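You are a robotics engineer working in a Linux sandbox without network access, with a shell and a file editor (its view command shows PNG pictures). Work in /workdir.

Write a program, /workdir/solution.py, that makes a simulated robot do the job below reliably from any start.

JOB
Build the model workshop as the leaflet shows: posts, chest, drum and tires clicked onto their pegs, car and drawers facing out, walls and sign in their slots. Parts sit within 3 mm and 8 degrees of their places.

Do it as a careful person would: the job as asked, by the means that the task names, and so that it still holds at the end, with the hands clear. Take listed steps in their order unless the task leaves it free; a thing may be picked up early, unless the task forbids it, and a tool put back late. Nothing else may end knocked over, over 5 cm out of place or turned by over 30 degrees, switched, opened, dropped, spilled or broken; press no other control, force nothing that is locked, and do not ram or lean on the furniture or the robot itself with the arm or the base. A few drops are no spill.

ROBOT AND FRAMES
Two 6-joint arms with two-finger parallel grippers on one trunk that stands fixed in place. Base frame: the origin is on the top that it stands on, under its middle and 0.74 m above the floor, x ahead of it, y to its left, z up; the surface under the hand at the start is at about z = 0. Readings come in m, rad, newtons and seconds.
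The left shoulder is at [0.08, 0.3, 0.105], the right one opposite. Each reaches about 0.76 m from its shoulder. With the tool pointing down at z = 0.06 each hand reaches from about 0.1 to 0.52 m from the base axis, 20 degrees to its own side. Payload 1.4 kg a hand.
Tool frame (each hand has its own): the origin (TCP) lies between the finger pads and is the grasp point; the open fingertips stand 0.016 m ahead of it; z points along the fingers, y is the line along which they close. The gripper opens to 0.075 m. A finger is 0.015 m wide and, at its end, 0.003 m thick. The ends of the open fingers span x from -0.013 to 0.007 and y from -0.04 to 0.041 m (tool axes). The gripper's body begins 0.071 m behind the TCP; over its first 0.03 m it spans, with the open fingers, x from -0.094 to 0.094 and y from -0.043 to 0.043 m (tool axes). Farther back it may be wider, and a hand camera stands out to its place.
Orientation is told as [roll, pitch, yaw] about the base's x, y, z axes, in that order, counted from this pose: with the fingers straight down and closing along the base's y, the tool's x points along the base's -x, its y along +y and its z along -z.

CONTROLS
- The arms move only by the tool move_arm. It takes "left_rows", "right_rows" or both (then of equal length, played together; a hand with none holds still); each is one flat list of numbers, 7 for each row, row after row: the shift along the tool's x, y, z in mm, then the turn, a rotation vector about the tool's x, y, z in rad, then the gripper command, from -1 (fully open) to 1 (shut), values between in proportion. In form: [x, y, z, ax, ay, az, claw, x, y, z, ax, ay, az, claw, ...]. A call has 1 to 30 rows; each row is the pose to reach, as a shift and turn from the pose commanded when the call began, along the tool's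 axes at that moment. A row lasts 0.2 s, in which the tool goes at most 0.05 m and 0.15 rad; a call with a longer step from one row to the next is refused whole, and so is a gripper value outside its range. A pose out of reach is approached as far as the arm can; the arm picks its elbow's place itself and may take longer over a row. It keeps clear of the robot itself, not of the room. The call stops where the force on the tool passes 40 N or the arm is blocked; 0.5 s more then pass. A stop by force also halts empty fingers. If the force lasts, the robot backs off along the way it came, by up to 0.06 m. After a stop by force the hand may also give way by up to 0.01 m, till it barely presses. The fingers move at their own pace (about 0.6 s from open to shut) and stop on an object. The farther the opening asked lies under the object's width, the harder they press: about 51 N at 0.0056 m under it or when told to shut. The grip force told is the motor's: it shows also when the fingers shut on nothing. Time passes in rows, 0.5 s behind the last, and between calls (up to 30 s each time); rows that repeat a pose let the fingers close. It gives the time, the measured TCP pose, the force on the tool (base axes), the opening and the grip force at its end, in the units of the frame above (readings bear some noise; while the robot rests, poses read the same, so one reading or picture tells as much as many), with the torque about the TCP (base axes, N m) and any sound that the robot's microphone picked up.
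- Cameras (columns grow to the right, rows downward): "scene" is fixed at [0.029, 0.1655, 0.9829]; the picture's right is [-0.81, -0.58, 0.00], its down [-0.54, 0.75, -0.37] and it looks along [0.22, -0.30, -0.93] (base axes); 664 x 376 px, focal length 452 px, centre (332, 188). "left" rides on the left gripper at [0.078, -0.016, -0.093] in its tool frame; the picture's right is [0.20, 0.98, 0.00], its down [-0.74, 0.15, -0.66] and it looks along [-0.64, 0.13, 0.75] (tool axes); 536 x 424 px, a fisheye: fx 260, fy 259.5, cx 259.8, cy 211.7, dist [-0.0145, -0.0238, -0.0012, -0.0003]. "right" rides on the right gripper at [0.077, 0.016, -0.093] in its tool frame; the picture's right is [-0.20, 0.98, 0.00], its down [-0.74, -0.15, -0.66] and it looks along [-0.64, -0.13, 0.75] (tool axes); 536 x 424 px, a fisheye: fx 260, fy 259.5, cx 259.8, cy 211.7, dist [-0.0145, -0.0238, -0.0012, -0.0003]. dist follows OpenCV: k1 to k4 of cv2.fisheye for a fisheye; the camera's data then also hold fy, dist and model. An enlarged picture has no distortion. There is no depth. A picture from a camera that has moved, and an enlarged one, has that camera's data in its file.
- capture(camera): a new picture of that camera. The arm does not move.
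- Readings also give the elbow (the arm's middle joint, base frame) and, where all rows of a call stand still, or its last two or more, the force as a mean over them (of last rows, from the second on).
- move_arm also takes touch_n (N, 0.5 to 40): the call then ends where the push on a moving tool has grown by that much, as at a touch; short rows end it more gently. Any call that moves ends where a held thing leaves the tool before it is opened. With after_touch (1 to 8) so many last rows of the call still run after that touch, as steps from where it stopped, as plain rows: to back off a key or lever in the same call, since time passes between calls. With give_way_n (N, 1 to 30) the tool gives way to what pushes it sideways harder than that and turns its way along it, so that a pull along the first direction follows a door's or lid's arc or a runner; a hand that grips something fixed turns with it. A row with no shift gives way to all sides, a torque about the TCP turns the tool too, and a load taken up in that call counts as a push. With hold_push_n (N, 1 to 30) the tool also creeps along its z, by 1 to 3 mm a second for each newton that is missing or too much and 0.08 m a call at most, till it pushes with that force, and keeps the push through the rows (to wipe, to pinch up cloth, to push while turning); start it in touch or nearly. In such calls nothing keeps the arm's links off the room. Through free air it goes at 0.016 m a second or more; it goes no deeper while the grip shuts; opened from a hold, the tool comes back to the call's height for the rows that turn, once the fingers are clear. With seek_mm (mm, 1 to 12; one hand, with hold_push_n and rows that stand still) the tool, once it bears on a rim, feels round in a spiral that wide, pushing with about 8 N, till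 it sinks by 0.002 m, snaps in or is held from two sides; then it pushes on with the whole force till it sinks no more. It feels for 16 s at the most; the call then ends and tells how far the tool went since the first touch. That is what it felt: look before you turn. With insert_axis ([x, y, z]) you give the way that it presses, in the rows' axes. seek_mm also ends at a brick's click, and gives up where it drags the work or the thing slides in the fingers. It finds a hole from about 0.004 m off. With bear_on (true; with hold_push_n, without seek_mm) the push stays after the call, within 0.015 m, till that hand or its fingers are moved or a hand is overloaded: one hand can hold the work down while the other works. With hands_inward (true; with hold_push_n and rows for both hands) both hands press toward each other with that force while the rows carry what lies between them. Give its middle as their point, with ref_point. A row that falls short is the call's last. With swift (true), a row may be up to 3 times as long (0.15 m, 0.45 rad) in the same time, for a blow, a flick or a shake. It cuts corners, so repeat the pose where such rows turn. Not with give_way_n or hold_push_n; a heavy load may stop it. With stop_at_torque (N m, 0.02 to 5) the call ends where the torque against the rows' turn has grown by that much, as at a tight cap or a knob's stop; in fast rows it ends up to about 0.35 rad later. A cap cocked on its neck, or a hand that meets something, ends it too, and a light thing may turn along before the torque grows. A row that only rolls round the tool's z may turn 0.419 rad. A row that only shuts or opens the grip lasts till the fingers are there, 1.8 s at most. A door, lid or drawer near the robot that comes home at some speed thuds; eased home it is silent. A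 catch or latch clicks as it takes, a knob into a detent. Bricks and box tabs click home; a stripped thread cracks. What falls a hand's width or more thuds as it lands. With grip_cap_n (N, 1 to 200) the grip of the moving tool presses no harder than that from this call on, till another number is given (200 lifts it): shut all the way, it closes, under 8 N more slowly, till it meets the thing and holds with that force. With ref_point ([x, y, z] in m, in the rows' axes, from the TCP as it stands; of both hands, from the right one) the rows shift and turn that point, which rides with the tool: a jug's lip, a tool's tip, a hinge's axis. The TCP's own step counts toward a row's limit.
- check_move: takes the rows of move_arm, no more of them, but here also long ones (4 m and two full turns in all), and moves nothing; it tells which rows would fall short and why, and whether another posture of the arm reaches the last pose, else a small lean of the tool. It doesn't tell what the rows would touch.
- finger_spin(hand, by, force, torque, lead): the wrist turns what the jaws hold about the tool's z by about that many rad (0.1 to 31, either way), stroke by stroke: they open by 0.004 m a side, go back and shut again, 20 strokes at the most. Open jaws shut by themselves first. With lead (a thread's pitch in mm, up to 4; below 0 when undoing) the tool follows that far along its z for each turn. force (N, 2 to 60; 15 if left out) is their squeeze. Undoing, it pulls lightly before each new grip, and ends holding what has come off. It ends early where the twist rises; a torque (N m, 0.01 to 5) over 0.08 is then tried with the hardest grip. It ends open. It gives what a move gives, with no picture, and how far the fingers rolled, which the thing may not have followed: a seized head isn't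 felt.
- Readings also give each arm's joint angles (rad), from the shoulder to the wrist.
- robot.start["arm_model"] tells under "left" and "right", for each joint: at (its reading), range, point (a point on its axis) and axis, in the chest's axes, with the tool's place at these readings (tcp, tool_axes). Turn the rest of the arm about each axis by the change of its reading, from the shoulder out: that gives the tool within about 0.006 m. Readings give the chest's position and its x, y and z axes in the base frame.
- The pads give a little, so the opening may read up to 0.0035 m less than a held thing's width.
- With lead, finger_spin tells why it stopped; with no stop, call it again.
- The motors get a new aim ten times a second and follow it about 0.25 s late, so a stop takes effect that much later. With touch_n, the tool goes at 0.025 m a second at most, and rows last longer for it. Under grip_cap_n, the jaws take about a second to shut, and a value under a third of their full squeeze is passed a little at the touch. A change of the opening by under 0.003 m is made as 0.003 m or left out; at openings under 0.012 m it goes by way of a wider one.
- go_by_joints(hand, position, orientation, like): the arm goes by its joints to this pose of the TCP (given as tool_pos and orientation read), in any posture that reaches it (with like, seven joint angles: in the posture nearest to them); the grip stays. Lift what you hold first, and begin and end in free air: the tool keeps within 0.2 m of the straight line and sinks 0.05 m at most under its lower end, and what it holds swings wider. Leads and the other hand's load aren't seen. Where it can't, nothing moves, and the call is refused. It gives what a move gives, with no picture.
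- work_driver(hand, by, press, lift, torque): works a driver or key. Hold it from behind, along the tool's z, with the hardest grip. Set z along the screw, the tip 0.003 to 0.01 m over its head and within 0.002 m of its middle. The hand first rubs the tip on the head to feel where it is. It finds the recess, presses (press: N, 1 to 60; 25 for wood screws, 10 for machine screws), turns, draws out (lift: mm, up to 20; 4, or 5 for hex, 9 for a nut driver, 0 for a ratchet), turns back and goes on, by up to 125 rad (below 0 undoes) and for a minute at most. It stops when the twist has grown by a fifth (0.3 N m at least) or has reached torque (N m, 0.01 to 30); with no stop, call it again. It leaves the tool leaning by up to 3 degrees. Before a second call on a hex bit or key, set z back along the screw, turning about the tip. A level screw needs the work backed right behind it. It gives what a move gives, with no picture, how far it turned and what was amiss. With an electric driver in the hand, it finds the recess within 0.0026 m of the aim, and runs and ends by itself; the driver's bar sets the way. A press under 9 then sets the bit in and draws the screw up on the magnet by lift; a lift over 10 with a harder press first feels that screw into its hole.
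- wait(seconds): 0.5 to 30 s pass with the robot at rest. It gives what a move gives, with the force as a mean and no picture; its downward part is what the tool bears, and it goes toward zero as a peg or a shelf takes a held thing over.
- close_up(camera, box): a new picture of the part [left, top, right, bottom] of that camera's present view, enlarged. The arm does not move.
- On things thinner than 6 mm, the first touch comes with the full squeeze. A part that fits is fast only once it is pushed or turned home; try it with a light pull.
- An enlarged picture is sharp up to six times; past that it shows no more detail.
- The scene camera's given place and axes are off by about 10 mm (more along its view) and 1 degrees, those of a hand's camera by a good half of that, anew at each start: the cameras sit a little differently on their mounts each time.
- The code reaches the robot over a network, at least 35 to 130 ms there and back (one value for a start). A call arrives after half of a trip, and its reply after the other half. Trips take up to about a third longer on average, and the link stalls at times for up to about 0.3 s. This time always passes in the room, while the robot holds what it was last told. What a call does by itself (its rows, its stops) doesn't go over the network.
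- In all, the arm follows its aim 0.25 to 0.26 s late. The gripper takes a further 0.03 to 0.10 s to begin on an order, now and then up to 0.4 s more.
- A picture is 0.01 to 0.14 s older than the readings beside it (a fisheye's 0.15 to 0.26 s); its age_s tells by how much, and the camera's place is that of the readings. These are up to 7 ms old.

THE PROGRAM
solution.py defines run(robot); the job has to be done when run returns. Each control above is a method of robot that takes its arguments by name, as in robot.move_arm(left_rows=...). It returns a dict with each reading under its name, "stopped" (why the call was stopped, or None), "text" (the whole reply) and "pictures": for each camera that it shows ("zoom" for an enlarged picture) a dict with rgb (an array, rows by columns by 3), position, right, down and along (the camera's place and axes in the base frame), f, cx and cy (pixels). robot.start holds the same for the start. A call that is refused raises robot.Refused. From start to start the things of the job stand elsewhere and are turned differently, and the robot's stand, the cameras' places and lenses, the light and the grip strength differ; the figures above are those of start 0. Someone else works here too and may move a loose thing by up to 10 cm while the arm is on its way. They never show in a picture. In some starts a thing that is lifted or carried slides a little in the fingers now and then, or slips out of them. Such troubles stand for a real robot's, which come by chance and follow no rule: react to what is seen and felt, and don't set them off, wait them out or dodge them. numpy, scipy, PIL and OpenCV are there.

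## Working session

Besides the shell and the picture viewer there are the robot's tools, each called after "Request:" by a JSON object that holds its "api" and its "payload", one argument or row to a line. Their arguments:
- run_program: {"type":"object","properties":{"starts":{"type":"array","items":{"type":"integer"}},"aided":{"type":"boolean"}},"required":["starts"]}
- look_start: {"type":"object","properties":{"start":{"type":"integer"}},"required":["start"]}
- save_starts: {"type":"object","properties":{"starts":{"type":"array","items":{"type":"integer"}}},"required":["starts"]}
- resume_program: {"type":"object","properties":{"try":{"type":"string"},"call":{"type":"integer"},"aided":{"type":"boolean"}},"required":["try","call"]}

Start 0 reads:
clock: 0.0
left_tool_pos: [0.3986, 0.2972, 0.1275]
left_orientation: [-0.005, -0.004, 0.003]
left_contact_force: [-0.8, -0.8, -0.6]
left_torque: [0.01, -0.05, 0.01]
left_width: 0.075
left_gripper_force: 0.1
left_joint angles: [0.005, 0.431, 0.0, 1.288, 1.419, 1.566, 0.009]
left_elbow: [0.1899, 0.2989, 0.3449]
right_tool_pos: [0.3989, -0.2975, 0.1308]
right_orientation: [0.005, -0.005, -0.006]
right_contact_force: [-1.0, 0.2, -0.3]
right_torque: [0.03, 0.01, 0.01]
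right_width: 0.075
right_gripper_force: 0.0
right_joint angles: [0.003, 0.433, 0.0, 1.272, 1.431, 1.566, 0.009]
right_elbow: [0.191, -0.2988, 0.3449]
chest position: [0.0001, 0.0, 0.105]
chest axes: [[1.0, 0.0, 0.0], [0.0, 1.0, 0.0], [0.0, 0.0, 1.0]]
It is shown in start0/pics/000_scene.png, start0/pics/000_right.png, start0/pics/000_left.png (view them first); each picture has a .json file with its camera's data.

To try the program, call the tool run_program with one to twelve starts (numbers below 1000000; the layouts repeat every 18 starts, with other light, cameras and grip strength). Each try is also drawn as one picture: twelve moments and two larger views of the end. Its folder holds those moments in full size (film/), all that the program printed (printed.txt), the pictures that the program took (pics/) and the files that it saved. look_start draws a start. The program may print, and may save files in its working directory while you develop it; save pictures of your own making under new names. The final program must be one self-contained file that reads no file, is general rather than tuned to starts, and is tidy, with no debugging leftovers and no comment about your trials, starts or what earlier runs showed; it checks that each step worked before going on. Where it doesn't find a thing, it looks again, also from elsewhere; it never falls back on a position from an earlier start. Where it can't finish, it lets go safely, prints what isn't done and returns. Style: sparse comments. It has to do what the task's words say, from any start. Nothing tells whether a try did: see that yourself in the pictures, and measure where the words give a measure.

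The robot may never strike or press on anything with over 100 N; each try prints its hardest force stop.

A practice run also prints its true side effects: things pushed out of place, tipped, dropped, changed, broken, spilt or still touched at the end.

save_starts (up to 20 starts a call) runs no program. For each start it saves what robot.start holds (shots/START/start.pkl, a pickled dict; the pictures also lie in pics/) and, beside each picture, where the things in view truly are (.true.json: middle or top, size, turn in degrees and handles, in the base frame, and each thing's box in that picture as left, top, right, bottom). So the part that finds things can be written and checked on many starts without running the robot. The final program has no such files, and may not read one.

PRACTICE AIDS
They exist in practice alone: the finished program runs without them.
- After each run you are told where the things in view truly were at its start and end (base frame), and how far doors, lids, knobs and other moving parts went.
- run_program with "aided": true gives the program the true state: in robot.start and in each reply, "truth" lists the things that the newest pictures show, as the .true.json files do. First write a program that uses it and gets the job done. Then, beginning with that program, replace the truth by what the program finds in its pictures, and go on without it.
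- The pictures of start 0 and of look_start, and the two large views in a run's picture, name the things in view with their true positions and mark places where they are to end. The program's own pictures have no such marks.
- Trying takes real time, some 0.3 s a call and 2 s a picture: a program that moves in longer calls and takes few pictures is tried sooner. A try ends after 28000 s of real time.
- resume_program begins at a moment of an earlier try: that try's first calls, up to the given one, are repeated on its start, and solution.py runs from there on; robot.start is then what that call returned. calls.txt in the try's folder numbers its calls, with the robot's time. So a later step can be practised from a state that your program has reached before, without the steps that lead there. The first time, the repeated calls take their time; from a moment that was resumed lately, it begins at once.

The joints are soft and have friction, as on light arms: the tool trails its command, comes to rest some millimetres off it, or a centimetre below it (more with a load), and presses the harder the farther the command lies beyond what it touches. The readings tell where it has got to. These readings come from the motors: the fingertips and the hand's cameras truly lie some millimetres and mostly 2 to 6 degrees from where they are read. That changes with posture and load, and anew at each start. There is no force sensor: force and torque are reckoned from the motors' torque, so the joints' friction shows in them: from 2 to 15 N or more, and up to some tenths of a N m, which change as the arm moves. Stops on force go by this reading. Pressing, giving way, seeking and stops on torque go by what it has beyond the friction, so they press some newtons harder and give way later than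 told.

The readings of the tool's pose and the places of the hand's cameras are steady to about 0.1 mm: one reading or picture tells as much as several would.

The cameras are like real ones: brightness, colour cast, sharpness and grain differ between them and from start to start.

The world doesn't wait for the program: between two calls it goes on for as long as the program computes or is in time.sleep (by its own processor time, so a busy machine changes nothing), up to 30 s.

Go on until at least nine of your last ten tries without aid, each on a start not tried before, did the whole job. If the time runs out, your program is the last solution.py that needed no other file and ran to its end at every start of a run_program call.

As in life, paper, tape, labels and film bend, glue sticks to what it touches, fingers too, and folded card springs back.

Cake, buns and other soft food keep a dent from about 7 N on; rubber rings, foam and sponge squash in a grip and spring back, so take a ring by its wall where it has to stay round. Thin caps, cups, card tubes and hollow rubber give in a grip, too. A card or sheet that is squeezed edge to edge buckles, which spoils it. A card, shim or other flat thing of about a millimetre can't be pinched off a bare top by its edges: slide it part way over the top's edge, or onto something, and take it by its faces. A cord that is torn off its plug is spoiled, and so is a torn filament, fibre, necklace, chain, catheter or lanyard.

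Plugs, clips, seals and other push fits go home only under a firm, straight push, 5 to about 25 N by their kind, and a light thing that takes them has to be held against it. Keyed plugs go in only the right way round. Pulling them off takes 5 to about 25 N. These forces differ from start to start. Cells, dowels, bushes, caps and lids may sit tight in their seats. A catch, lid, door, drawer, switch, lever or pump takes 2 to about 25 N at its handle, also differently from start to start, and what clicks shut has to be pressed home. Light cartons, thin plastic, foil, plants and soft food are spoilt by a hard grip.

```bash
cd /workdir; ls -laR . | head -50; cat start0/pics/*.json; nproc; free -g; python3 -c "import cv2, scipy, numpy; print(cv2.__version__, scipy.__version__, numpy.__version__)"; pip list 2>/dev/null
```

```text
.:
total 16
drwxr-xr-x  4 agent agent 4096 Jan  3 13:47 .
drwxr-xr-x 22 root  root  4096 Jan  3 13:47 ..
drwxr-xr-x  2 agent agent 4096 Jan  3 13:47 pics
drwxr-xr-x  3 agent agent 4096 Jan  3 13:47 start0

./pics:
total 8
drwxr-xr-x 2 agent agent 4096 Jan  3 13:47 .
drwxr-xr-x 4 agent agent 4096 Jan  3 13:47 ..

./start0:
total 12
drwxr-xr-x 3 agent agent 4096 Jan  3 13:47 .
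drwxr-xr-x 4 agent agent 4096 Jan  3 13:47 ..
drwxr-xr-x 2 agent agent 4096 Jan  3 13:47 pics

./start0/pics:
total 1236
drwxr-xr-x 2 agent agent   4096 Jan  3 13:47 .
drwxr-xr-x 3 agent agent   4096 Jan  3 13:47 ..
-rw-r--r-- 1 agent agent    274 Jan  1  1970 000_left.json
-rw-r--r-- 1 agent agent 357276 Jan  1  1970 000_left.png
-rw-r--r-- 1 agent agent    277 Jan  1  1970 000_right.json
-rw-r--r-- 1 agent agent 343953 Jan  1  1970 000_right.png
-rw-r--r-- 1 agent agent    195 Jan  1  1970 000_scene.json
-rw-r--r-- 1 agent agent 540471 Jan  1  1970 000_scene.png
{"position": [0.3197, 0.28, 0.2221], "right": [-0.2072, 0.9783, -0.0072], "down": [0.7357, 0.1606, 0.658], "along": [0.6449, 0.1311, -0.753], "f": 260.0, "cx": 259.8, "cy": 211.7, "fy": 259.5, "dist": [-0.0145, -0.0238, -0.0012, -0.0003], "model": "fisheye", "age_s": 0.176}{"position": [0.3209, -0.2814, 0.2247], "right": [0.206, 0.9786, 0.0046], "down": [0.7352, -0.1578, 0.6592], "along": [0.6458, -0.1325, -0.7519], "f": 260.0, "cx": 259.8, "cy": 211.7, "fy": 259.5, "dist": [-0.0145, -0.0238, -0.0012, -0.0003], "model": "fisheye", "age_s": 0.18}{"position": [0.029, 0.1655, 0.9829], "right": [-0.8125, -0.583, 0.0], "down": [-0.5416, 0.7548, -0.3701], "along": [0.2158, -0.3007, -0.929], "f": 451.9, "cx": 332.0, "cy": 188.0, "age_s": 0.04}2
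               total        used        free      shared  buff/cache   available
Mem:               3           0           3           0           0           3
Swap:              0           0           0
4.12.0 1.16.1 2.3.5
```

View /workdir/start0/pics/000_scene.png

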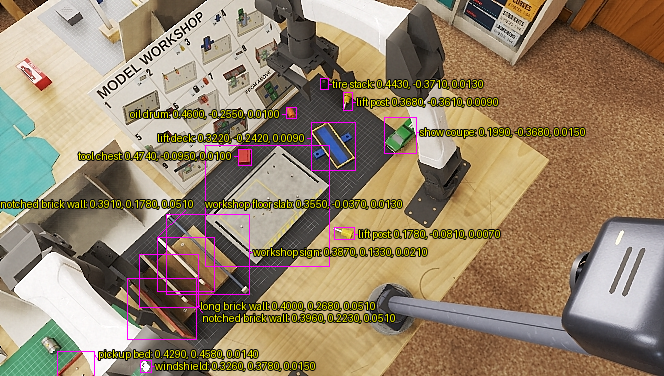

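View /workdir/start0/pics/000_right.png

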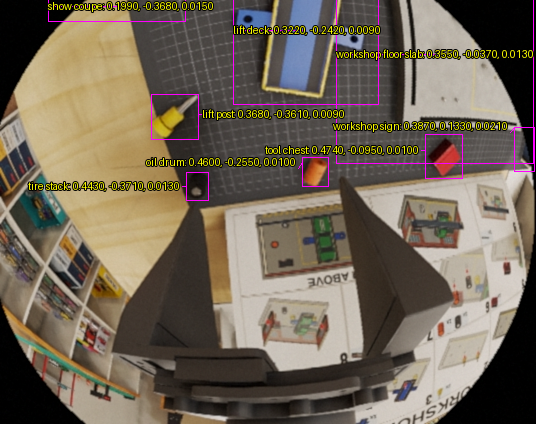

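View /workdir/start0/pics/000_left.png

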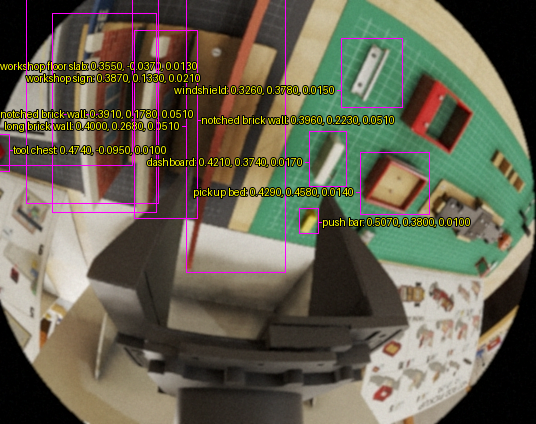

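Request:
{"api": "save_starts", "payload": {
  "starts": [0,1,2,3,4,5,6,7,8,9,10,11,12,13,14,15,16,17]
}}

```text
shots/0: start.pkl, pics/000_scene.true.json, pics/000_right.true.json, pics/000_left.true.json
shots/1: start.pkl, pics/000_scene.true.json, pics/000_right.true.json, pics/000_left.true.json
shots/2: start.pkl, pics/000_scene.true.json, pics/000_right.true.json, pics/000_left.true.json
shots/3: start.pkl, pics/000_scene.true.json, pics/000_right.true.json, pics/000_left.true.json
shots/4: start.pkl, pics/000_scene.true.json, pics/000_right.true.json, pics/000_left.true.json
shots/5: start.pkl, pics/000_scene.true.json, pics/000_right.true.json, pics/000_left.true.json
shots/6: start.pkl, pics/000_scene.true.json, pics/000_right.true.json, pics/000_left.true.json
shots/7: start.pkl, pics/000_scene.true.json, pics/000_right.true.json, pics/000_left.true.json
shots/8: start.pkl, pics/000_scene.true.json, pics/000_right.true.json, pics/000_left.true.json
shots/9: start.pkl, pics/000_scene.true.json, pics/000_right.true.json, pics/000_left.true.json
shots/10: start.pkl, pics/000_scene.true.json, pics/000_right.true.json, pics/000_left.true.json
shots/11: start.pkl, pics/000_scene.true.json, pics/000_right.true.json, pics/000_left.true.json
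shots/12: start.pkl, pics/000_scene.true.json, pics/000_right.true.json, pics/000_left.true.json
shots/13: start.pkl, pics/000_scene.true.json, pics/000_right.true.json, pics/000_left.true.json
shots/14: start.pkl, pics/000_scene.true.json, pics/000_right.true.json, pics/000_left.true.json
shots/15: start.pkl, pics/000_scene.true.json, pics/000_right.true.json, pics/000_left.true.json
shots/16: start.pkl, pics/000_scene.true.json, pics/000_right.true.json, pics/000_left.true.json
shots/17: start.pkl, pics/000_scene.true.json, pics/000_right.true.json, pics/000_left.true.json
```

Request:
{"api": "look_start", "payload": {
  "start": 1
}}

```text
clock: 0.0
left_tool_pos: [0.3068, 0.2971, 0.1314]
left_orientation: [-0.007, 0.0, 0.004]
left_contact_force: [-0.4, -0.1, -1.0]
left_torque: [0.03, 0.05, 0.0]
left_width: 0.075
left_gripper_force: 0.1
left_joint angles: [0.005, 0.072, 0.0, 1.726, 1.344, 1.564, 0.009]
left_elbow: [0.0989, 0.3, 0.3682]
right_tool_pos: [0.3988, -0.2975, 0.1308]
right_orientation: [0.003, -0.005, -0.004]
right_contact_force: [-0.8, 0.4, -0.4]
right_torque: [0.04, 0.0, 0.02]
right_width: 0.075
right_gripper_force: 0.0
right_joint angles: [0.003, 0.435, 0.0, 1.271, 1.433, 1.567, 0.009]
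right_elbow: [0.191, -0.299, 0.3451]
chest position: [-0.0, -0.0, 0.105]
chest axes: [[1.0, 0.0, 0.0], [0.0, 1.0, 0.0], [0.0, 0.0, 1.0]]
pictures: runs/002_start1/pics/000_scene.png, runs/002_start1/pics/000_right.png, runs/002_start1/pics/000_left.png
```

```bash
cd /workdir; ls -la shots/0 shots/0/pics runs/*; cat shots/0/pics/000_scene.true.json; echo; python3 -c "
import pickle
d=pickle.load(open('shots/0/start.pkl','rb'))
for k,v in d.items():
    if k=='pictures':
        for c,p in v.items(): print(c,{a:(b if a!='rgb' else b.shape) for a,b in p.items()})
    else: print(k,v)
"
```

```text
runs/002_start1:
total 12
drwxr-xr-x 3 agent agent 4096 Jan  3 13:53 .
drwxr-xr-x 3 agent agent 4096 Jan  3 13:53 ..
drwxr-xr-x 2 agent agent 4096 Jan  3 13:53 pics

shots/0:
total 2080
drwxr-xr-x  3 agent agent    4096 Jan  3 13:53 .
drwxr-xr-x 20 agent agent    4096 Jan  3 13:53 ..
drwxr-xr-x  2 agent agent    4096 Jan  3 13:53 pics
-rw-r--r--  1 agent agent 2117448 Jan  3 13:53 start.pkl

shots/0/pics:
total 1208
drwxr-xr-x 2 agent agent   4096 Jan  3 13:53 .
drwxr-xr-x 3 agent agent   4096 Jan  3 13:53 ..
-rw-r--r-- 1 agent agent    274 Jan  1  1970 000_left.json
-rw-r--r-- 1 agent agent 356064 Jan  1  1970 000_left.png
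-rw-r--r-- 1 agent agent   2614 Jan  1  1970 000_left.true.json
-rw-r--r-- 1 agent agent    277 Jan  1  1970 000_right.json
-rw-r--r-- 1 agent agent 342600 Jan  1  1970 000_right.png
-rw-r--r-- 1 agent agent   2560 Jan  1  1970 000_right.true.json
-rw-r--r-- 1 agent agent    195 Jan  1  1970 000_scene.json
-rw-r--r-- 1 agent agent 500997 Jan  1  1970 000_scene.png
-rw-r--r-- 1 agent agent   2732 Jan  1  1970 000_scene.true.json
{"time_s": 0.0, "things": [{"name": "workshop floor slab", "centre": [0.355, -0.037, 0.013], "size": [0.24, 0.16, 0.023], "yaw": -95.0, "tilt": 0, "foot_top_z": [0.002, 0.025], "box": [205, 145, 329, 266]}, {"name": "long brick wall", "centre": [0.4, 0.268, 0.051], "size": [0.225, 0.005, 0.09], "yaw": -6.0, "tilt": 0, "foot_top_z": [0.007, 0.096], "box": [127, 278, 196, 339]}, {"name": "notched brick wall", "centre": [0.396, 0.223, 0.051], "size": [0.136, 0.005, 0.09], "yaw": -6.0, "tilt": 0, "foot_top_z": [0.007, 0.096], "box": [139, 254, 198, 307]}, {"name": "notched brick wall", "centre": [0.391, 0.178, 0.051], "size": [0.136, 0.005, 0.09], "yaw": -6.0, "tilt": 0, "foot_top_z": [0.007, 0.096], "box": [157, 237, 214, 291]}, {"name": "workshop sign", "centre": [0.387, 0.133, 0.021], "size": [0.244, 0.012, 0.028], "yaw": -6.0, "tilt": 0, "foot_top_z": [0.007, 0.035], "box": [166, 214, 249, 294]}, {"name": "lift deck", "centre": [0.322, -0.242, 0.009], "size": [0.102, 0.116, 0.015], "yaw": -111.0, "tilt": 0, "foot_top_z": [0.002, 0.017], "box": [311, 122, 355, 170]}, {"name": "show coupe", "centre": [0.199, -0.368, 0.015], "size": [0.105, 0.04, 0.029], "yaw": -98.0, "tilt": 1, "foot_top_z": [0.0, 0.031], "box": [384, 117, 416, 153]}, {"name": "lift post", "centre": [0.178, -0.081, 0.007], "size": [0.018, 0.018, 0.044], "yaw": 13.0, "tilt": 98, "foot_top_z":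 [-0.005, 0.019], "box": [334, 227, 354, 239]}, {"name": "lift post", "centre": [0.368, -0.361, 0.009], "size": [0.018, 0.018, 0.044], "yaw": 112.0, "tilt": 98, "foot_top_z": [-0.003, 0.021], "box": [343, 92, 352, 110]}, {"name": "tool chest", "centre": [0.474, -0.095, 0.01], "size": [0.034, 0.016, 0.028], "yaw": 129.0, "tilt": 90, "foot_top_z": [0.002, 0.018], "box": [238, 149, 251, 165]}, {"name": "oil drum", "centre": [0.46, -0.255, 0.01], "size": [0.016, 0.016, 0.023], "yaw": 149.0, "tilt": 90, "foot_top_z": [0.002, 0.018], "box": [286, 107, 296, 118]}, {"name": "tire stack", "centre": [0.443, -0.371, 0.013], "size": [0.019, 0.019, 0.022], "yaw": 31.0, "tilt": 0, "foot_top_z": [0.002, 0.024], "box": [320, 78, 328, 89]}, {"name": "dashboard", "centre": [0.421, 0.374, 0.017], "size": [0.02, 0.046, 0.031], "yaw": -96.0, "tilt": 0, "foot_top_z": [0.002, 0.033]}, {"name": "windshield", "centre": [0.326, 0.378, 0.015], "size": [0.01, 0.052, 0.027], "yaw": -96.0, "tilt": 0, "foot_top_z": [0.002, 0.029], "box": [140, 360, 151, 372]}, {"name": "push bar", "centre": [0.507, 0.38, 0.01], "size": [0.01, 0.026, 0.016], "yaw": -96.0, "tilt": 0, "foot_top_z": [0.002, 0.018]}, {"name": "pickup bed", "centre": [0.429, 0.458, 0.014], "size": [0.062, 0.054, 0.025], "yaw": -96.0, "tilt": 0, "foot_top_z": [0.002, 0.027], "box": [57, 351, 94, 376]}]}
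stopped None
text clock: 0.0
left_tool_pos: [0.3986, 0.2972, 0.1275]
left_orientation: [-0.005, -0.004, 0.003]
left_contact_force: [-0.8, -0.8, -0.6]
left_torque: [0.01, -0.05, 0.01]
left_width: 0.075
left_gripper_force: 0.1
left_joint angles: [0.005, 0.431, 0.0, 1.288, 1.419, 1.566, 0.009]
left_elbow: [0.1899, 0.2989, 0.3449]
right_tool_pos: [0.3989, -0.2975, 0.1308]
right_orientation: [0.005, -0.005, -0.006]
right_contact_force: [-1.0, 0.2, -0.3]
right_torque: [0.03, 0.01, 0.01]
right_width: 0.075
right_gripper_force: 0.0
right_joint angles: [0.003, 0.433, 0.0, 1.272, 1.431, 1.566, 0.009]
right_elbow: [0.191, -0.2988, 0.3449]
chest position: [0.0001, 0.0, 0.105]
chest axes: [[1.0, 0.0, 0.0], [0.0, 1.0, 0.0], [0.0, 0.0, 1.0]]
clock 0.0
left_tool_pos [0.3986, 0.2972, 0.1275]
left_orientation [-0.005, -0.004, 0.003]
left_contact_force [-0.8, -0.8, -0.6]
left_torque [0.01, -0.05, 0.01]
left_width 0.075
left_gripper_force 0.1
left_joint angles [0.005, 0.431, 0.0, 1.288, 1.419, 1.566, 0.009]
left_elbow [0.1899, 0.2989, 0.3449]
right_tool_pos [0.3989, -0.2975, 0.1308]
right_orientation [0.005, -0.005, -0.006]
right_contact_force [-1.0, 0.2, -0.3]
right_torque [0.03, 0.01, 0.01]
right_width 0.075
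right_gripper_force 0.0
right_joint angles [0.003, 0.433, 0.0, 1.272, 1.431, 1.566, 0.009]
right_elbow [0.191, -0.2988, 0.3449]
chest position [0.0001, 0.0, 0.105]
chest axes [[1.0, 0.0, 0.0], [0.0, 1.0, 0.0], [0.0, 0.0, 1.0]]
scene {'position': array([0.029 , 0.1655, 0.9829]), 'right': array([-0.8125, -0.583 ,  0.    ]), 'down': array([-0.5416,  0.7548, -0.3701]), 'along': array([ 0.2158, -0.3007, -0.929 ]), 'f': 451.9, 'cx': 332.0, 'cy': 188.0, 'age_s': 0.04, 'rgb': (376, 664, 3)}
right {'position': array([ 0.3209, -0.2814,  0.2247]), 'right': array([0.206 , 0.9786, 0.0046]), 'down': array([ 0.7352, -0.1578,  0.6592]), 'along': array([ 0.6458, -0.1325, -0.7519]), 'f': 260.0, 'cx': 259.8, 'cy': 211.7, 'fy': 259.5, 'dist': array([-0.0145, -0.0238, -0.0012, -0.0003]), 'model': 'fisheye', 'age_s': 0.18, 'rgb': (424, 536, 3)}
left {'position': array([0.3197, 0.28  , 0.2221]), 'right': array([-0.2072,  0.9783, -0.0072]), 'down': array([0.7357, 0.1606, 0.658 ]), 'along': array([ 0.6449,  0.1311, -0.753 ]), 'f': 260.0, 'cx': 259.8, 'cy': 211.7, 'fy': 259.5, 'dist': array([-0.0145, -0.0238, -0.0012, -0.0003]), 'model': 'fisheye', 'age_s': 0.176, 'rgb': (424, 536, 3)}
arm_model {'left': {'at': [0.00489, 0.4311, 0.0, 1.28805, 1.41825, 1.56521, 0.00803], 'range': [[-2.58309, 3.01942], [-1.53589, 2.05949], [0.0, 0.0], [0.03491, 3.05433], [-1.53589, 1.53589], [0.03491, 3.10669], [-2.05949, 2.05949]], 'point': [[0.06, 0.3, -0.0409], [0.08, 0.2999, 0.0], [0.08, 0.2999, 0.0], [0.1903, 0.2993, 0.2399], [0.4415, 0.2981, 0.263], [0.4813, 0.2979, 0.1892], [0.4419, 0.2979, 0.1537]], 'axis': [[0.0, 0.0, -1.0], [0.0049, 1.0, 0.0], [0.0, 0.0, 0.0], [0.0049, 1.0, 0.0], [0.0049, 1.0, 0.0], [1.0, -0.0049, 0.0041], [-0.0041, 0.0056, 1.0]], 'slides': [False, False, False, False, False, False, False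], 'tcp': [0.3985, 0.2971, 0.0225], 'tool_axes': [[-1.0, -0.0031, -0.0041], [-0.0031, 1.0, -0.0056], [0.0041, -0.0056, -1.0]]}, 'right': {'at': [0.00367, 0.43319, 0.0, 1.27147, 1.43169, 1.56591, 0.0082], 'range': [[-2.58309, 3.01942], [-1.53589, 2.05949], [0.0, 0.0], [0.03491, 3.05433], [-1.53589, 1.53589], [0.03491, 3.10669], [-2.05949, 2.05949]], 'point': [[0.06, -0.3, -0.0409], [0.08, -0.2999, 0.0], [0.08, -0.2999, 0.0], [0.1908, -0.2995, 0.2397], [0.4416, -0.2986, 0.2664], [0.4815, -0.2984, 0.1926], [0.4422, -0.2984, 0.1571]], 'axis': [[0.0, 0.0, 1.0], [-0.0037, 1.0, 0.0], [0.0, 0.0, 0.0], [-0.0037, 1.0, 0.0], [-0.0037, 1.0, 0.0], [-1.0, -0.0037, -0.0053], [0.0052, 0.005, -1.0]], 'slides': [False, False, False, False, False, False, False], 'tcp': [0.3989, -0.2976, 0.0259], 'tool_axes': [[-1.0, 0.0045, -0.0052], [0.0045, 1.0, 0.005], [0.0052, 0.005, -1.0]]}}
```

View /workdir/runs/002_start1/pics/000_scene.png

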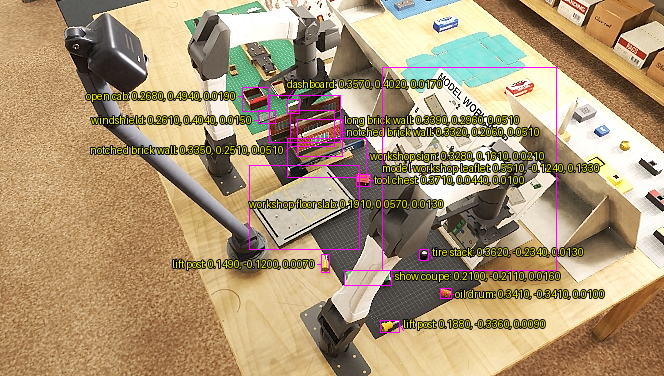

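```bash
cd /workdir; mkdir -p v; python3 -c "
import pickle, numpy as np, cv2
for g in range(3):
    ims=[]
    for s in range(g*6,g*6+6):
        d=pickle.load(open(f'shots/{s}/start.pkl','rb'))
        im=d['scene']['rgb'] if 'scene' in d else d['pictures']['scene']['rgb']
        im=im[:,:,::-1].copy()
        cv2.putText(im,str(s),(5,25),0,0.9,(255,0,255),2)
        ims.append(im)
    M=np.vstack([np.hstack(ims[i:i+2]) for i in (0,2,4)])
    cv2.imwrite(f'v/sc{g}.png',M)
print(d.keys())
"
python3 - <<'E'
import json,glob,pickle
for s in range(18):
    th={}
    for c in ('scene','left','right'):
        for t in json.load(open(f'/workdir/shots/{s}/pics/000_{c}.true.json'))['things']:
            th[(t['name'],tuple(t['centre']))]=t
    d=pickle.load(open(f'/workdir/shots/{s}/start.pkl','rb'))
    print('==',s,d['left_tool_pos'],d['right_tool_pos'], json.load(open(f'/workdir/shots/{s}/pics/000_scene.json'))['position'])
    for k,t in th.items():
        if t['name'] in ('dashboard','windshield','push bar','pickup bed','open cab'): continue
        print('  ',t['name'],t['centre'],t['size'],t['yaw'],t['tilt'],{a:b for a,b in t.items() if a not in ('name','centre','size','yaw','tilt','foot_top_z','box')} or '')
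E
```

```text
dict_keys(['stopped', 'text', 'clock', 'left_tool_pos', 'left_orientation', 'left_contact_force', 'left_torque', 'left_width', 'left_gripper_force', 'left_joint angles', 'left_elbow', 'right_tool_pos', 'right_orientation', 'right_contact_force', 'right_torque', 'right_width', 'right_gripper_force', 'right_joint angles', 'right_elbow', 'chest position', 'chest axes', 'pictures', 'arm_model'])
== 0 [0.3986, 0.2972, 0.1275] [0.3989, -0.2975, 0.1308] [0.029, 0.1655, 0.9829]
   workshop floor slab [0.355, -0.037, 0.013] [0.24, 0.16, 0.023] -95.0 0 
   long brick wall [0.4, 0.268, 0.051] [0.225, 0.005, 0.09] -6.0 0 
   notched brick wall [0.396, 0.223, 0.051] [0.136, 0.005, 0.09] -6.0 0 
   notched brick wall [0.391, 0.178, 0.051] [0.136, 0.005, 0.09] -6.0 0 
   workshop sign [0.387, 0.133, 0.021] [0.244, 0.012, 0.028] -6.0 0 
   lift deck [0.322, -0.242, 0.009] [0.102, 0.116, 0.015] -111.0 0 
   show coupe [0.199, -0.368, 0.015] [0.105, 0.04, 0.029] -98.0 1 
   lift post [0.178, -0.081, 0.007] [0.018, 0.018, 0.044] 13.0 98 
   lift post [0.368, -0.361, 0.009] [0.018, 0.018, 0.044] 112.0 98 
   tool chest [0.474, -0.095, 0.01] [0.034, 0.016, 0.028] 129.0 90 
   oil drum [0.46, -0.255, 0.01] [0.016, 0.016, 0.023] 149.0 90 
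   tire stack [0.443, -0.371, 0.013] [0.019, 0.019, 0.022] 31.0 0 
== 1 [0.3068, 0.2971, 0.1314] [0.3988, -0.2975, 0.1308] [-0.1774, -0.6773, 1.1066]
   workshop floor slab [0.191, 0.057, 0.013] [0.24, 0.16, 0.023] -179.0 0 
   long brick wall [0.339, 0.296, 0.051] [0.225, 0.005, 0.09] -4.0 0 
   notched brick wall [0.335, 0.251, 0.051] [0.136, 0.005, 0.09] -4.0 0 
   notched brick wall [0.332, 0.206, 0.051] [0.136, 0.005, 0.09] -4.0 0 
   workshop sign [0.328, 0.161, 0.021] [0.244, 0.012, 0.028] -4.0 0 
   lift deck [0.358, -0.136, 0.009] [0.102, 0.116, 0.015] -171.0 0 
   show coupe [0.21, -0.211, 0.016] [0.105, 0.04, 0.029] -24.0 0 
   lift post [0.149, -0.12, 0.007] [0.018, 0.018, 0.044] 146.0 95 
   lift post [0.188, -0.336, 0.009] [0.018, 0.018, 0.044] -6.0 98 
   tool chest [0.371, 0.044, 0.01] [0.034, 0.016, 0.028] 138.0 90 
   oil drum [0.341, -0.341, 0.01] [0.016, 0.016, 0.023] -51.0 90 
   tire stack [0.362, -0.234, 0.013] [0.019, 0.019, 0.022] 130.0 0 
   model workshop leaflet [0.551, -0.124, 0.133] [0.42, 0.193, 0.265] -94.0 0 
== 2 [0.3976, 0.2975, 0.1498] [0.3987, -0.298, 0.1311] [-0.1819, -0.5967, 1.1374]
   workshop floor slab [0.232, 0.05, 0.013] [0.24, 0.16, 0.023] 157.0 0 
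   long brick wall [0.314, 0.36, 0.051] [0.225, 0.005, 0.09] 7.0 0 
   notched brick wall [0.32, 0.315, 0.051] [0.136, 0.005, 0.09] 7.0 0 
   notched brick wall [0.325, 0.271, 0.051] [0.136, 0.005, 0.09] 7.0 0 
   workshop sign [0.331, 0.226, 0.021] [0.244, 0.012, 0.028] 7.0 0 
   lift deck [0.422, -0.171, 0.009] [0.102, 0.116, 0.015] -73.0 0 
   show coupe [0.415, -0.289, 0.016] [0.105, 0.04, 0.029] -163.0 3 
   lift post [0.454, 0.078, 0.009] [0.018, 0.018, 0.044] 51.0 98 
   lift post [0.269, -0.25, 0.009] [0.018, 0.018, 0.044] -174.0 95 
   tool chest [0.474, -0.062, 0.01] [0.034, 0.016, 0.028] 76.0 90 
   oil drum [0.262, -0.134, 0.01] [0.016, 0.016, 0.023] -173.0 90 
   tire stack [0.502, -0.272, 0.013] [0.019, 0.019, 0.022] -57.0 0 
   flat box leaflet [0.549, 0.431, 0.133] [0.42, 0.193, 0.265] 97.0 0 
== 3 [0.3977, 0.2969, 0.132] [0.3985, -0.2976, 0.131] [-0.2378, -0.6413, 1.1191]
   workshop floor slab [0.383, -0.009, 0.013] [0.24, 0.16, 0.023] -94.0 0 
   long brick wall [0.376, 0.311, 0.051] [0.225, 0.005, 0.09] -5.0 0 
   notched brick wall [0.372, 0.266, 0.051] [0.136, 0.005, 0.09] -5.0 0 
   notched brick wall [0.367, 0.221, 0.051] [0.136, 0.005, 0.09] -5.0 0 
   workshop sign [0.363, 0.176, 0.021] [0.244, 0.012, 0.028] -5.0 0 
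   lift deck [0.324, -0.203, 0.009] [0.102, 0.116, 0.015] -100.0 0 
   show coupe [0.277, -0.325, 0.015] [0.105, 0.04, 0.029] 76.0 1 
   lift post [0.188, -0.279, 0.009] [0.018, 0.018, 0.044] 24.0 98 
   lift post [0.403, -0.294, 0.009] [0.018, 0.018, 0.044] -6.0 98 
   tool chest [0.225, 0.061, 0.01] [0.034, 0.016, 0.028] 156.0 90 
   oil drum [0.435, -0.181, 0.01] [0.016, 0.016, 0.023] -60.0 90 
   tire stack [0.185, -0.101, 0.012] [0.019, 0.019, 0.022] -15.0 9 
== 4 [0.3983, 0.2971, 0.1321] [0.3993, -0.2973, 0.131] [-0.2202, -0.556, 0.5867]
   workshop floor slab [0.385, 0.016, 0.013] [0.24, 0.16, 0.023] -95.0 0 
   long brick wall [0.41, 0.317, 0.051] [0.225, 0.005, 0.09] -3.0 0 
   notched brick wall [0.408, 0.272, 0.051] [0.136, 0.005, 0.09] -3.0 0 
   notched brick wall [0.405, 0.227, 0.051] [0.136, 0.005, 0.09] -3.0 0 
   workshop sign [0.403, 0.183, 0.021] [0.244, 0.012, 0.028] -3.0 0 
   lift deck [0.262, -0.188, 0.009] [0.102, 0.116, 0.015] -86.0 0 
   show coupe [0.277, -0.315, 0.016] [0.105, 0.04, 0.029] -161.0 0 
   lift post [0.258, -0.011, 0.009] [0.018, 0.018, 0.044] 23.0 98 
   lift post [0.382, -0.262, 0.009] [0.018, 0.018, 0.044] 142.0 98 
   tool chest [0.415, -0.195, 0.01] [0.034, 0.016, 0.028] -103.0 90 
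   oil drum [0.508, -0.012, 0.01] [0.016, 0.016, 0.023] -137.0 90 
   tire stack [0.478, -0.243, 0.013] [0.019, 0.019, 0.022] 176.0 0 
== 5 [0.3978, 0.2969, 0.1409] [0.3996, -0.2975, 0.131] [0.0162, 0.1027, 0.9655]
   workshop floor slab [0.309, -0.007, 0.013] [0.24, 0.16, 0.023] -175.0 0 
   long brick wall [0.343, 0.279, 0.051] [0.225, 0.005, 0.09] 7.0 0 
   notched brick wall [0.348, 0.234, 0.051] [0.136, 0.005, 0.09] 7.0 0 
   notched brick wall [0.354, 0.189, 0.051] [0.136, 0.005, 0.09] 7.0 0 
   workshop sign [0.359, 0.144, 0.021] [0.244, 0.012, 0.028] 7.0 0 
   lift deck [0.329, -0.232, 0.009] [0.102, 0.116, 0.015] -79.0 0 
   show coupe [0.435, -0.364, 0.015] [0.105, 0.04, 0.029] -52.0 1 
   lift post [0.512, -0.274, 0.009] [0.018, 0.018, 0.044] -36.0 95 
   lift post [0.263, -0.369, 0.007] [0.018, 0.018, 0.044] -144.0 95 
   tool chest [0.337, -0.321, 0.01] [0.034, 0.016, 0.028] 9.0 90 
   oil drum [0.483, 0.025, 0.01] [0.016, 0.016, 0.023] -154.0 90 
   tire stack [0.273, -0.126, 0.013] [0.019, 0.019, 0.022] -125.0 0 
   flat box leaflet [0.578, 0.349, 0.133] [0.42, 0.193, 0.265] 97.0 0 
== 6 [0.3881, 0.219, 0.1321] [0.3994, -0.2975, 0.1308] [-0.0933, -0.5111, 0.7793]
   workshop floor slab [0.288, 0.073, 0.013] [0.24, 0.16, 0.023] -168.0 0 
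   long brick wall [0.338, 0.402, 0.051] [0.225, 0.005, 0.09] 1.0 0 
   notched brick wall [0.339, 0.357, 0.051] [0.136, 0.005, 0.09] 1.0 0 
   notched brick wall [0.34, 0.312, 0.051] [0.136, 0.005, 0.09] 1.0 0 
   workshop sign [0.341, 0.267, 0.021] [0.244, 0.012, 0.028] 1.0 0 
   lift deck [0.32, -0.126, 0.009] [0.102, 0.116, 0.015] -83.0 0 
   show coupe [0.3, -0.255, 0.015] [0.105, 0.04, 0.029] -107.0 1 
   lift post [0.137, 0.197, 0.007] [0.018, 0.018, 0.044] -17.0 98 
   lift post [0.461, 0.067, 0.009] [0.018, 0.018, 0.044] -166.0 98 
   oil drum [0.386, -0.25, 0.01] [0.016, 0.016, 0.023] -75.0 98 
   tire stack [0.454, -0.122, 0.013] [0.019, 0.019, 0.022] 112.0 0 
   model workshop leaflet [0.59, 0.004, 0.133] [0.42, 0.193, 0.265] -89.0 0 
   flat box leaflet [0.578, 0.449, 0.133] [0.42, 0.193, 0.265] 91.0 0 
== 7 [0.3884, 0.2192, 0.1267] [0.3999, -0.2974, 0.1308] [-0.1972, 0.4206, 0.8215]
   workshop floor slab [0.326, 0.055, 0.013] [0.24, 0.16, 0.023] 3.0 0 
   long brick wall [0.353, 0.374, 0.051] [0.225, 0.005, 0.09] 2.0 0 
   notched brick wall [0.355, 0.329, 0.051] [0.136, 0.005, 0.09] 2.0 0 
   notched brick wall [0.357, 0.284, 0.051] [0.136, 0.005, 0.09] 2.0 0 
   workshop sign [0.359, 0.239, 0.021] [0.244, 0.012, 0.028] 2.0 0 
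   lift deck [0.399, -0.104, 0.009] [0.102, 0.116, 0.015] -84.0 0 
   show coupe [0.389, -0.272, 0.016] [0.105, 0.04, 0.029] -32.0 0 
   lift post [0.48, 0.081, 0.009] [0.018, 0.018, 0.044] -10.0 95 
   lift post [0.289, -0.185, 0.009] [0.018, 0.018, 0.044] -115.0 98 
   tool chest [0.22, -0.11, 0.009] [0.034, 0.016, 0.028] -24.0 92 
   oil drum [0.477, -0.01, 0.01] [0.016, 0.016, 0.023] 72.0 90 
   tire stack [0.294, -0.247, 0.013] [0.019, 0.019, 0.022] -48.0 0 
   flat box leaflet [0.593, 0.426, 0.133] [0.42, 0.193, 0.265] 92.0 0 
== 8 [0.3968, 0.2978, 0.1485] [0.3986, -0.2972, 0.1311] [-0.2059, 0.384, 0.7279]
   workshop floor slab [0.286, -0.005, 0.013] [0.24, 0.16, 0.023] 1.0 0 
   long brick wall [0.325, 0.271, 0.051] [0.225, 0.005, 0.09] 4.0 0 
   notched brick wall [0.329, 0.226, 0.051] [0.136, 0.005, 0.09] 4.0 0 
   notched brick wall [0.332, 0.181, 0.051] [0.136, 0.005, 0.09] 4.0 0 
   workshop sign [0.336, 0.137, 0.021] [0.244, 0.012, 0.028] 4.0 0 
   lift deck [0.399, -0.181, 0.009] [0.102, 0.116, 0.015] -122.0 0 
   show coupe [0.433, -0.371, 0.015] [0.105, 0.04, 0.029] 57.0 1 
   lift post [0.204, -0.138, 0.008] [0.018, 0.018, 0.044] 164.0 91 
   lift post [0.268, -0.315, 0.009] [0.018, 0.018, 0.044] 63.0 98 
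   tool chest [0.272, -0.218, 0.01] [0.034, 0.016, 0.028] -78.0 90 
   oil drum [0.348, -0.364, 0.01] [0.016, 0.016, 0.023] 115.0 90 
   tire stack [0.274, -0.37, 0.013] [0.019, 0.019, 0.022] -57.0 0 
   flat box leaflet [0.563, 0.332, 0.133] [0.42, 0.193, 0.265] 94.0 0 
== 9 [0.3071, 0.2974, 0.1315] [0.3985, -0.2974, 0.1309] [-0.1457, -0.9258, 0.8733]
   workshop floor slab [0.293, 0.024, 0.013] [0.24, 0.16, 0.023] -90.0 0 
   long brick wall [0.327, 0.334, 0.051] [0.225, 0.005, 0.09] -1.0 0 
   notched brick wall [0.326, 0.289, 0.051] [0.136, 0.005, 0.09] -1.0 0 
   notched brick wall [0.326, 0.244, 0.051] [0.136, 0.005, 0.09] -1.0 0 
   workshop sign [0.334, 0.369, 0.016] [0.244, 0.012, 0.028] -3.0 0 
   lift deck [0.307, -0.166, 0.009] [0.102, 0.116, 0.015] -91.0 0 
   show coupe [0.327, -0.302, 0.015] [0.105, 0.04, 0.029] 111.0 1 
   lift post [0.169, 0.155, 0.007] [0.018, 0.018, 0.044] 32.0 98 
   lift post [0.416, -0.25, 0.009] [0.018, 0.018, 0.044] 31.0 95 
   tool chest [0.393, -0.159, 0.016] [0.034, 0.016, 0.028] -93.0 0 
   oil drum [0.434, -0.085, 0.01] [0.016, 0.016, 0.023] -93.0 90 
== 10 [0.3994, 0.2971, 0.1193] [0.3982, -0.2979, 0.1311] [0.1736, 0.4064, 0.8482]
   workshop floor slab [0.377, -0.055, 0.013] [0.24, 0.16, 0.023] -92.0 0 
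   long brick wall [0.415, 0.251, 0.051] [0.225, 0.005, 0.09] -5.0 0 
   notched brick wall [0.411, 0.206, 0.051] [0.136, 0.005, 0.09] -5.0 0 
   notched brick wall [0.407, 0.161, 0.051] [0.136, 0.005, 0.09] -5.0 0 
   workshop sign [0.403, 0.116, 0.021] [0.244, 0.012, 0.028] -5.0 0 
   lift deck [0.353, -0.277, 0.009] [0.102, 0.116, 0.015] -84.0 0 
   show coupe [0.387, -0.386, 0.016] [0.105, 0.04, 0.029] 171.0 0 
   lift post [0.25, 0.026, 0.009] [0.018, 0.018, 0.044] 169.0 95 
   lift post [0.222, -0.253, 0.009] [0.018, 0.018, 0.044] 145.0 90 
   tool chest [0.455, -0.318, 0.01] [0.034, 0.016, 0.028] -22.0 90 
   oil drum [0.503, 0.049, 0.01] [0.016, 0.016, 0.023] 14.0 90 
   tire stack [0.236, -0.336, 0.013] [0.019, 0.019, 0.022] -172.0 0 
== 11 [0.3069, 0.2977, 0.1321] [0.3995, -0.2974, 0.1307] [-0.022, -0.7241, 1.1201]
   workshop floor slab [0.279, -0.04, 0.013] [0.24, 0.16, 0.023] -162.0 0 
   long brick wall [0.322, 0.258, 0.051] [0.225, 0.005, 0.09] 6.0 0 
   notched brick wall [0.326, 0.213, 0.051] [0.136, 0.005, 0.09] 6.0 0 
   notched brick wall [0.331, 0.169, 0.051] [0.136, 0.005, 0.09] 6.0 0 
   workshop sign [0.335, 0.124, 0.021] [0.244, 0.012, 0.028] 6.0 0 
   lift deck [0.374, -0.239, 0.009] [0.102, 0.116, 0.015] -83.0 0 
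   show coupe [0.339, -0.376, 0.016] [0.105, 0.04, 0.029] 147.0 0 
   lift post [0.472, -0.271, 0.009] [0.018, 0.018, 0.044] -61.0 98 
   lift post [0.224, -0.319, 0.007] [0.018, 0.018, 0.044] 140.0 103 
   tool chest [0.445, 0.002, 0.01] [0.034, 0.016, 0.028] 75.0 90 
   oil drum [0.266, -0.23, 0.01] [0.016, 0.016, 0.023] -140.0 90 
   tire stack [0.289, -0.278, 0.013] [0.019, 0.019, 0.022] 9.0 0 
== 12 [0.3984, 0.2969, 0.1378] [0.3994, -0.2975, 0.1308] [-0.1455, 0.6614, 1.1028]
   workshop floor slab [0.371, 0.051, 0.013] [0.24, 0.16, 0.023] -85.0 0 
   long brick wall [0.343, 0.357, 0.051] [0.225, 0.005, 0.09] 5.0 0 
   notched brick wall [0.347, 0.312, 0.051] [0.136, 0.005, 0.09] 5.0 0 
   notched brick wall [0.351, 0.267, 0.051] [0.136, 0.005, 0.09] 5.0 0 
   workshop sign [0.47, 0.121, 0.016] [0.244, 0.012, 0.028] -86.0 0 
   lift deck [0.397, -0.172, 0.009] [0.102, 0.116, 0.015] -62.0 0 
   show coupe [0.374, -0.299, 0.016] [0.105, 0.04, 0.029] 176.0 3 
   lift post [0.239, -0.065, 0.009] [0.018, 0.018, 0.044] -159.0 95 
   lift post [0.284, -0.166, 0.009] [0.018, 0.018, 0.044] 173.0 95 
   tool chest [0.292, -0.24, 0.01] [0.034, 0.016, 0.028] 42.0 90 
   oil drum [0.459, -0.282, 0.01] [0.016, 0.016, 0.023] 106.0 90 
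   tire stack [0.244, 0.122, 0.013] [0.019, 0.019, 0.022] -37.0 0 
   flat box leaflet [0.579, 0.421, 0.133] [0.42, 0.193, 0.265] 95.0 0 
== 13 [0.3996, 0.297, 0.1211] [0.3995, -0.298, 0.1308] [0.0821, 0.1169, 0.9652]
   workshop floor slab [0.345, -0.034, 0.013] [0.24, 0.16, 0.023] -92.0 0 
   long brick wall [0.379, 0.266, 0.051] [0.225, 0.005, 0.09] 0.0 0 
   notched brick wall [0.379, 0.221, 0.051] [0.136, 0.005, 0.09] 0.0 0 
   notched brick wall [0.379, 0.176, 0.051] [0.136, 0.005, 0.09] 0.0 0 
   workshop sign [0.235, 0.097, 0.016] [0.244, 0.012, 0.028] 90.0 0 
   lift deck [0.339, -0.228, 0.009] [0.102, 0.116, 0.015] -84.0 0 
   show coupe [0.389, -0.381, 0.015] [0.105, 0.04, 0.029] 90.0 1 
   lift post [0.319, -0.403, 0.007] [0.018, 0.018, 0.044] -103.0 95 
   lift post [0.253, -0.353, 0.009] [0.018, 0.018, 0.044] 1.0 98 
   tool chest [0.484, -0.208, 0.01] [0.034, 0.016, 0.028] 65.0 90 
   oil drum [0.233, -0.262, 0.009] [0.016, 0.016, 0.023] 48.0 90 
   tire stack [0.471, -0.266, 0.013] [0.019, 0.019, 0.022] -4.0 0 
== 14 [0.3981, 0.2973, 0.127] [0.3986, -0.2979, 0.1311] [-0.2955, 0.9706, 1.2911]
   workshop floor slab [0.294, -0.041, 0.013] [0.24, 0.16, 0.023] 176.0 0 
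   long brick wall [0.383, 0.311, 0.051] [0.225, 0.005, 0.09] -3.0 0 
   notched brick wall [0.381, 0.266, 0.051] [0.136, 0.005, 0.09] -3.0 0 
   notched brick wall [0.379, 0.221, 0.051] [0.136, 0.005, 0.09] -3.0 0 
   workshop sign [0.377, 0.176, 0.021] [0.244, 0.012, 0.028] -3.0 0 
   lift deck [0.33, -0.201, 0.009] [0.102, 0.116, 0.015] -97.0 0 
   show coupe [0.367, -0.34, 0.015] [0.105, 0.04, 0.029] -116.0 1 
   lift post [0.229, -0.21, 0.009] [0.018, 0.018, 0.044] 115.0 95 
   lift post [0.284, -0.337, 0.009] [0.018, 0.018, 0.044] -123.0 90 
   tool chest [0.439, 0.099, 0.01] [0.034, 0.016, 0.028] 174.0 90 
   oil drum [0.469, -0.286, 0.01] [0.016, 0.016, 0.023] 92.0 90 
   tire stack [0.211, -0.304, 0.013] [0.019, 0.019, 0.022] -100.0 0 
== 15 [0.3983, 0.2972, 0.1393] [0.3989, -0.2973, 0.1311] [-0.1675, -0.358, 0.8258]
   workshop floor slab [0.344, 0.097, 0.013] [0.24, 0.16, 0.023] -89.0 0 
   long brick wall [0.346, 0.375, 0.051] [0.225, 0.005, 0.09] 0.0 0 
   notched brick wall [0.346, 0.33, 0.051] [0.136, 0.005, 0.09] 0.0 0 
   notched brick wall [0.346, 0.285, 0.051] [0.136, 0.005, 0.09] 0.0 0 
   workshop sign [0.346, 0.24, 0.021] [0.244, 0.012, 0.028] 0.0 0 
   lift deck [0.32, -0.157, 0.009] [0.102, 0.116, 0.015] -84.0 0 
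   show coupe [0.214, -0.061, 0.015] [0.105, 0.04, 0.029] 178.0 1 
   lift post [0.136, -0.122, 0.007] [0.018, 0.018, 0.044] 25.0 98 
   lift post [0.447, -0.172, 0.009] [0.018, 0.018, 0.044] -2.0 95 
   tool chest [0.423, -0.091, 0.01] [0.034, 0.016, 0.028] -137.0 90 
   oil drum [0.236, 0.019, 0.01] [0.016, 0.016, 0.023] 93.0 90 
   tire stack [0.453, -0.033, 0.013] [0.019, 0.019, 0.022] 173.0 0 
   flat box leaflet [0.587, 0.418, 0.133] [0.42, 0.193, 0.265] 90.0 0 
== 16 [0.3991, 0.297, 0.1245] [0.3985, -0.2981, 0.1311] [-0.0723, -0.001, 0.9962]
   workshop floor slab [0.237, 0.041, 0.013] [0.24, 0.16, 0.023] -3.0 0 
   long brick wall [0.397, 0.319, 0.051] [0.225, 0.005, 0.09] -3.0 0 
   notched brick wall [0.395, 0.274, 0.051] [0.136, 0.005, 0.09] -3.0 0 
   notched brick wall [0.393, 0.229, 0.051] [0.136, 0.005, 0.09] -3.0 0 
   workshop sign [0.391, 0.184, 0.021] [0.244, 0.012, 0.028] -3.0 0 
   lift deck [0.33, -0.231, 0.009] [0.102, 0.116, 0.015] -95.0 0 
   show coupe [0.457, -0.34, 0.015] [0.105, 0.04, 0.029] -65.0 1 
   lift post [0.18, -0.081, 0.007] [0.018, 0.018, 0.044] 36.0 98 
   lift post [0.457, -0.13, 0.009] [0.018, 0.018, 0.044] 135.0 98 
   tool chest [0.219, -0.203, 0.009] [0.034, 0.016, 0.028] 101.0 86 
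   oil drum [0.468, 0.131, 0.01] [0.016, 0.016, 0.023] -165.0 90 
   tire stack [0.438, -0.019, 0.013] [0.019, 0.019, 0.022] -47.0 0 
== 17 [0.3972, 0.2971, 0.148] [0.3966, -0.2994, 0.1315] [-0.0972, 0.6497, 1.0942]
   workshop floor slab [0.297, 0.073, 0.013] [0.24, 0.16, 0.023] -179.0 0 
   long brick wall [0.334, 0.324, 0.051] [0.225, 0.005, 0.09] 4.0 0 
   notched brick wall [0.337, 0.279, 0.051] [0.136, 0.005, 0.09] 4.0 0 
   notched brick wall [0.341, 0.234, 0.051] [0.136, 0.005, 0.09] 4.0 0 
   workshop sign [0.344, 0.189, 0.021] [0.244, 0.012, 0.028] 4.0 0 
   lift deck [0.327, -0.183, 0.009] [0.102, 0.116, 0.015] -96.0 0 
   show coupe [0.394, -0.328, 0.015] [0.105, 0.04, 0.029] 54.0 1 
   lift post [0.241, -0.062, 0.009] [0.018, 0.018, 0.044] -135.0 98 
   lift post [0.292, -0.094, 0.009] [0.018, 0.018, 0.044] 15.0 98 
   tool chest [0.473, 0.023, 0.01] [0.034, 0.016, 0.028] 107.0 90 
   oil drum [0.231, -0.215, 0.01] [0.016, 0.016, 0.023] 176.0 90 
   tire stack [0.464, -0.19, 0.013] [0.019, 0.019, 0.022] -160.0 0 
   flat box leaflet [0.572, 0.383, 0.133] [0.42, 0.193, 0.265] 94.0 0 
```

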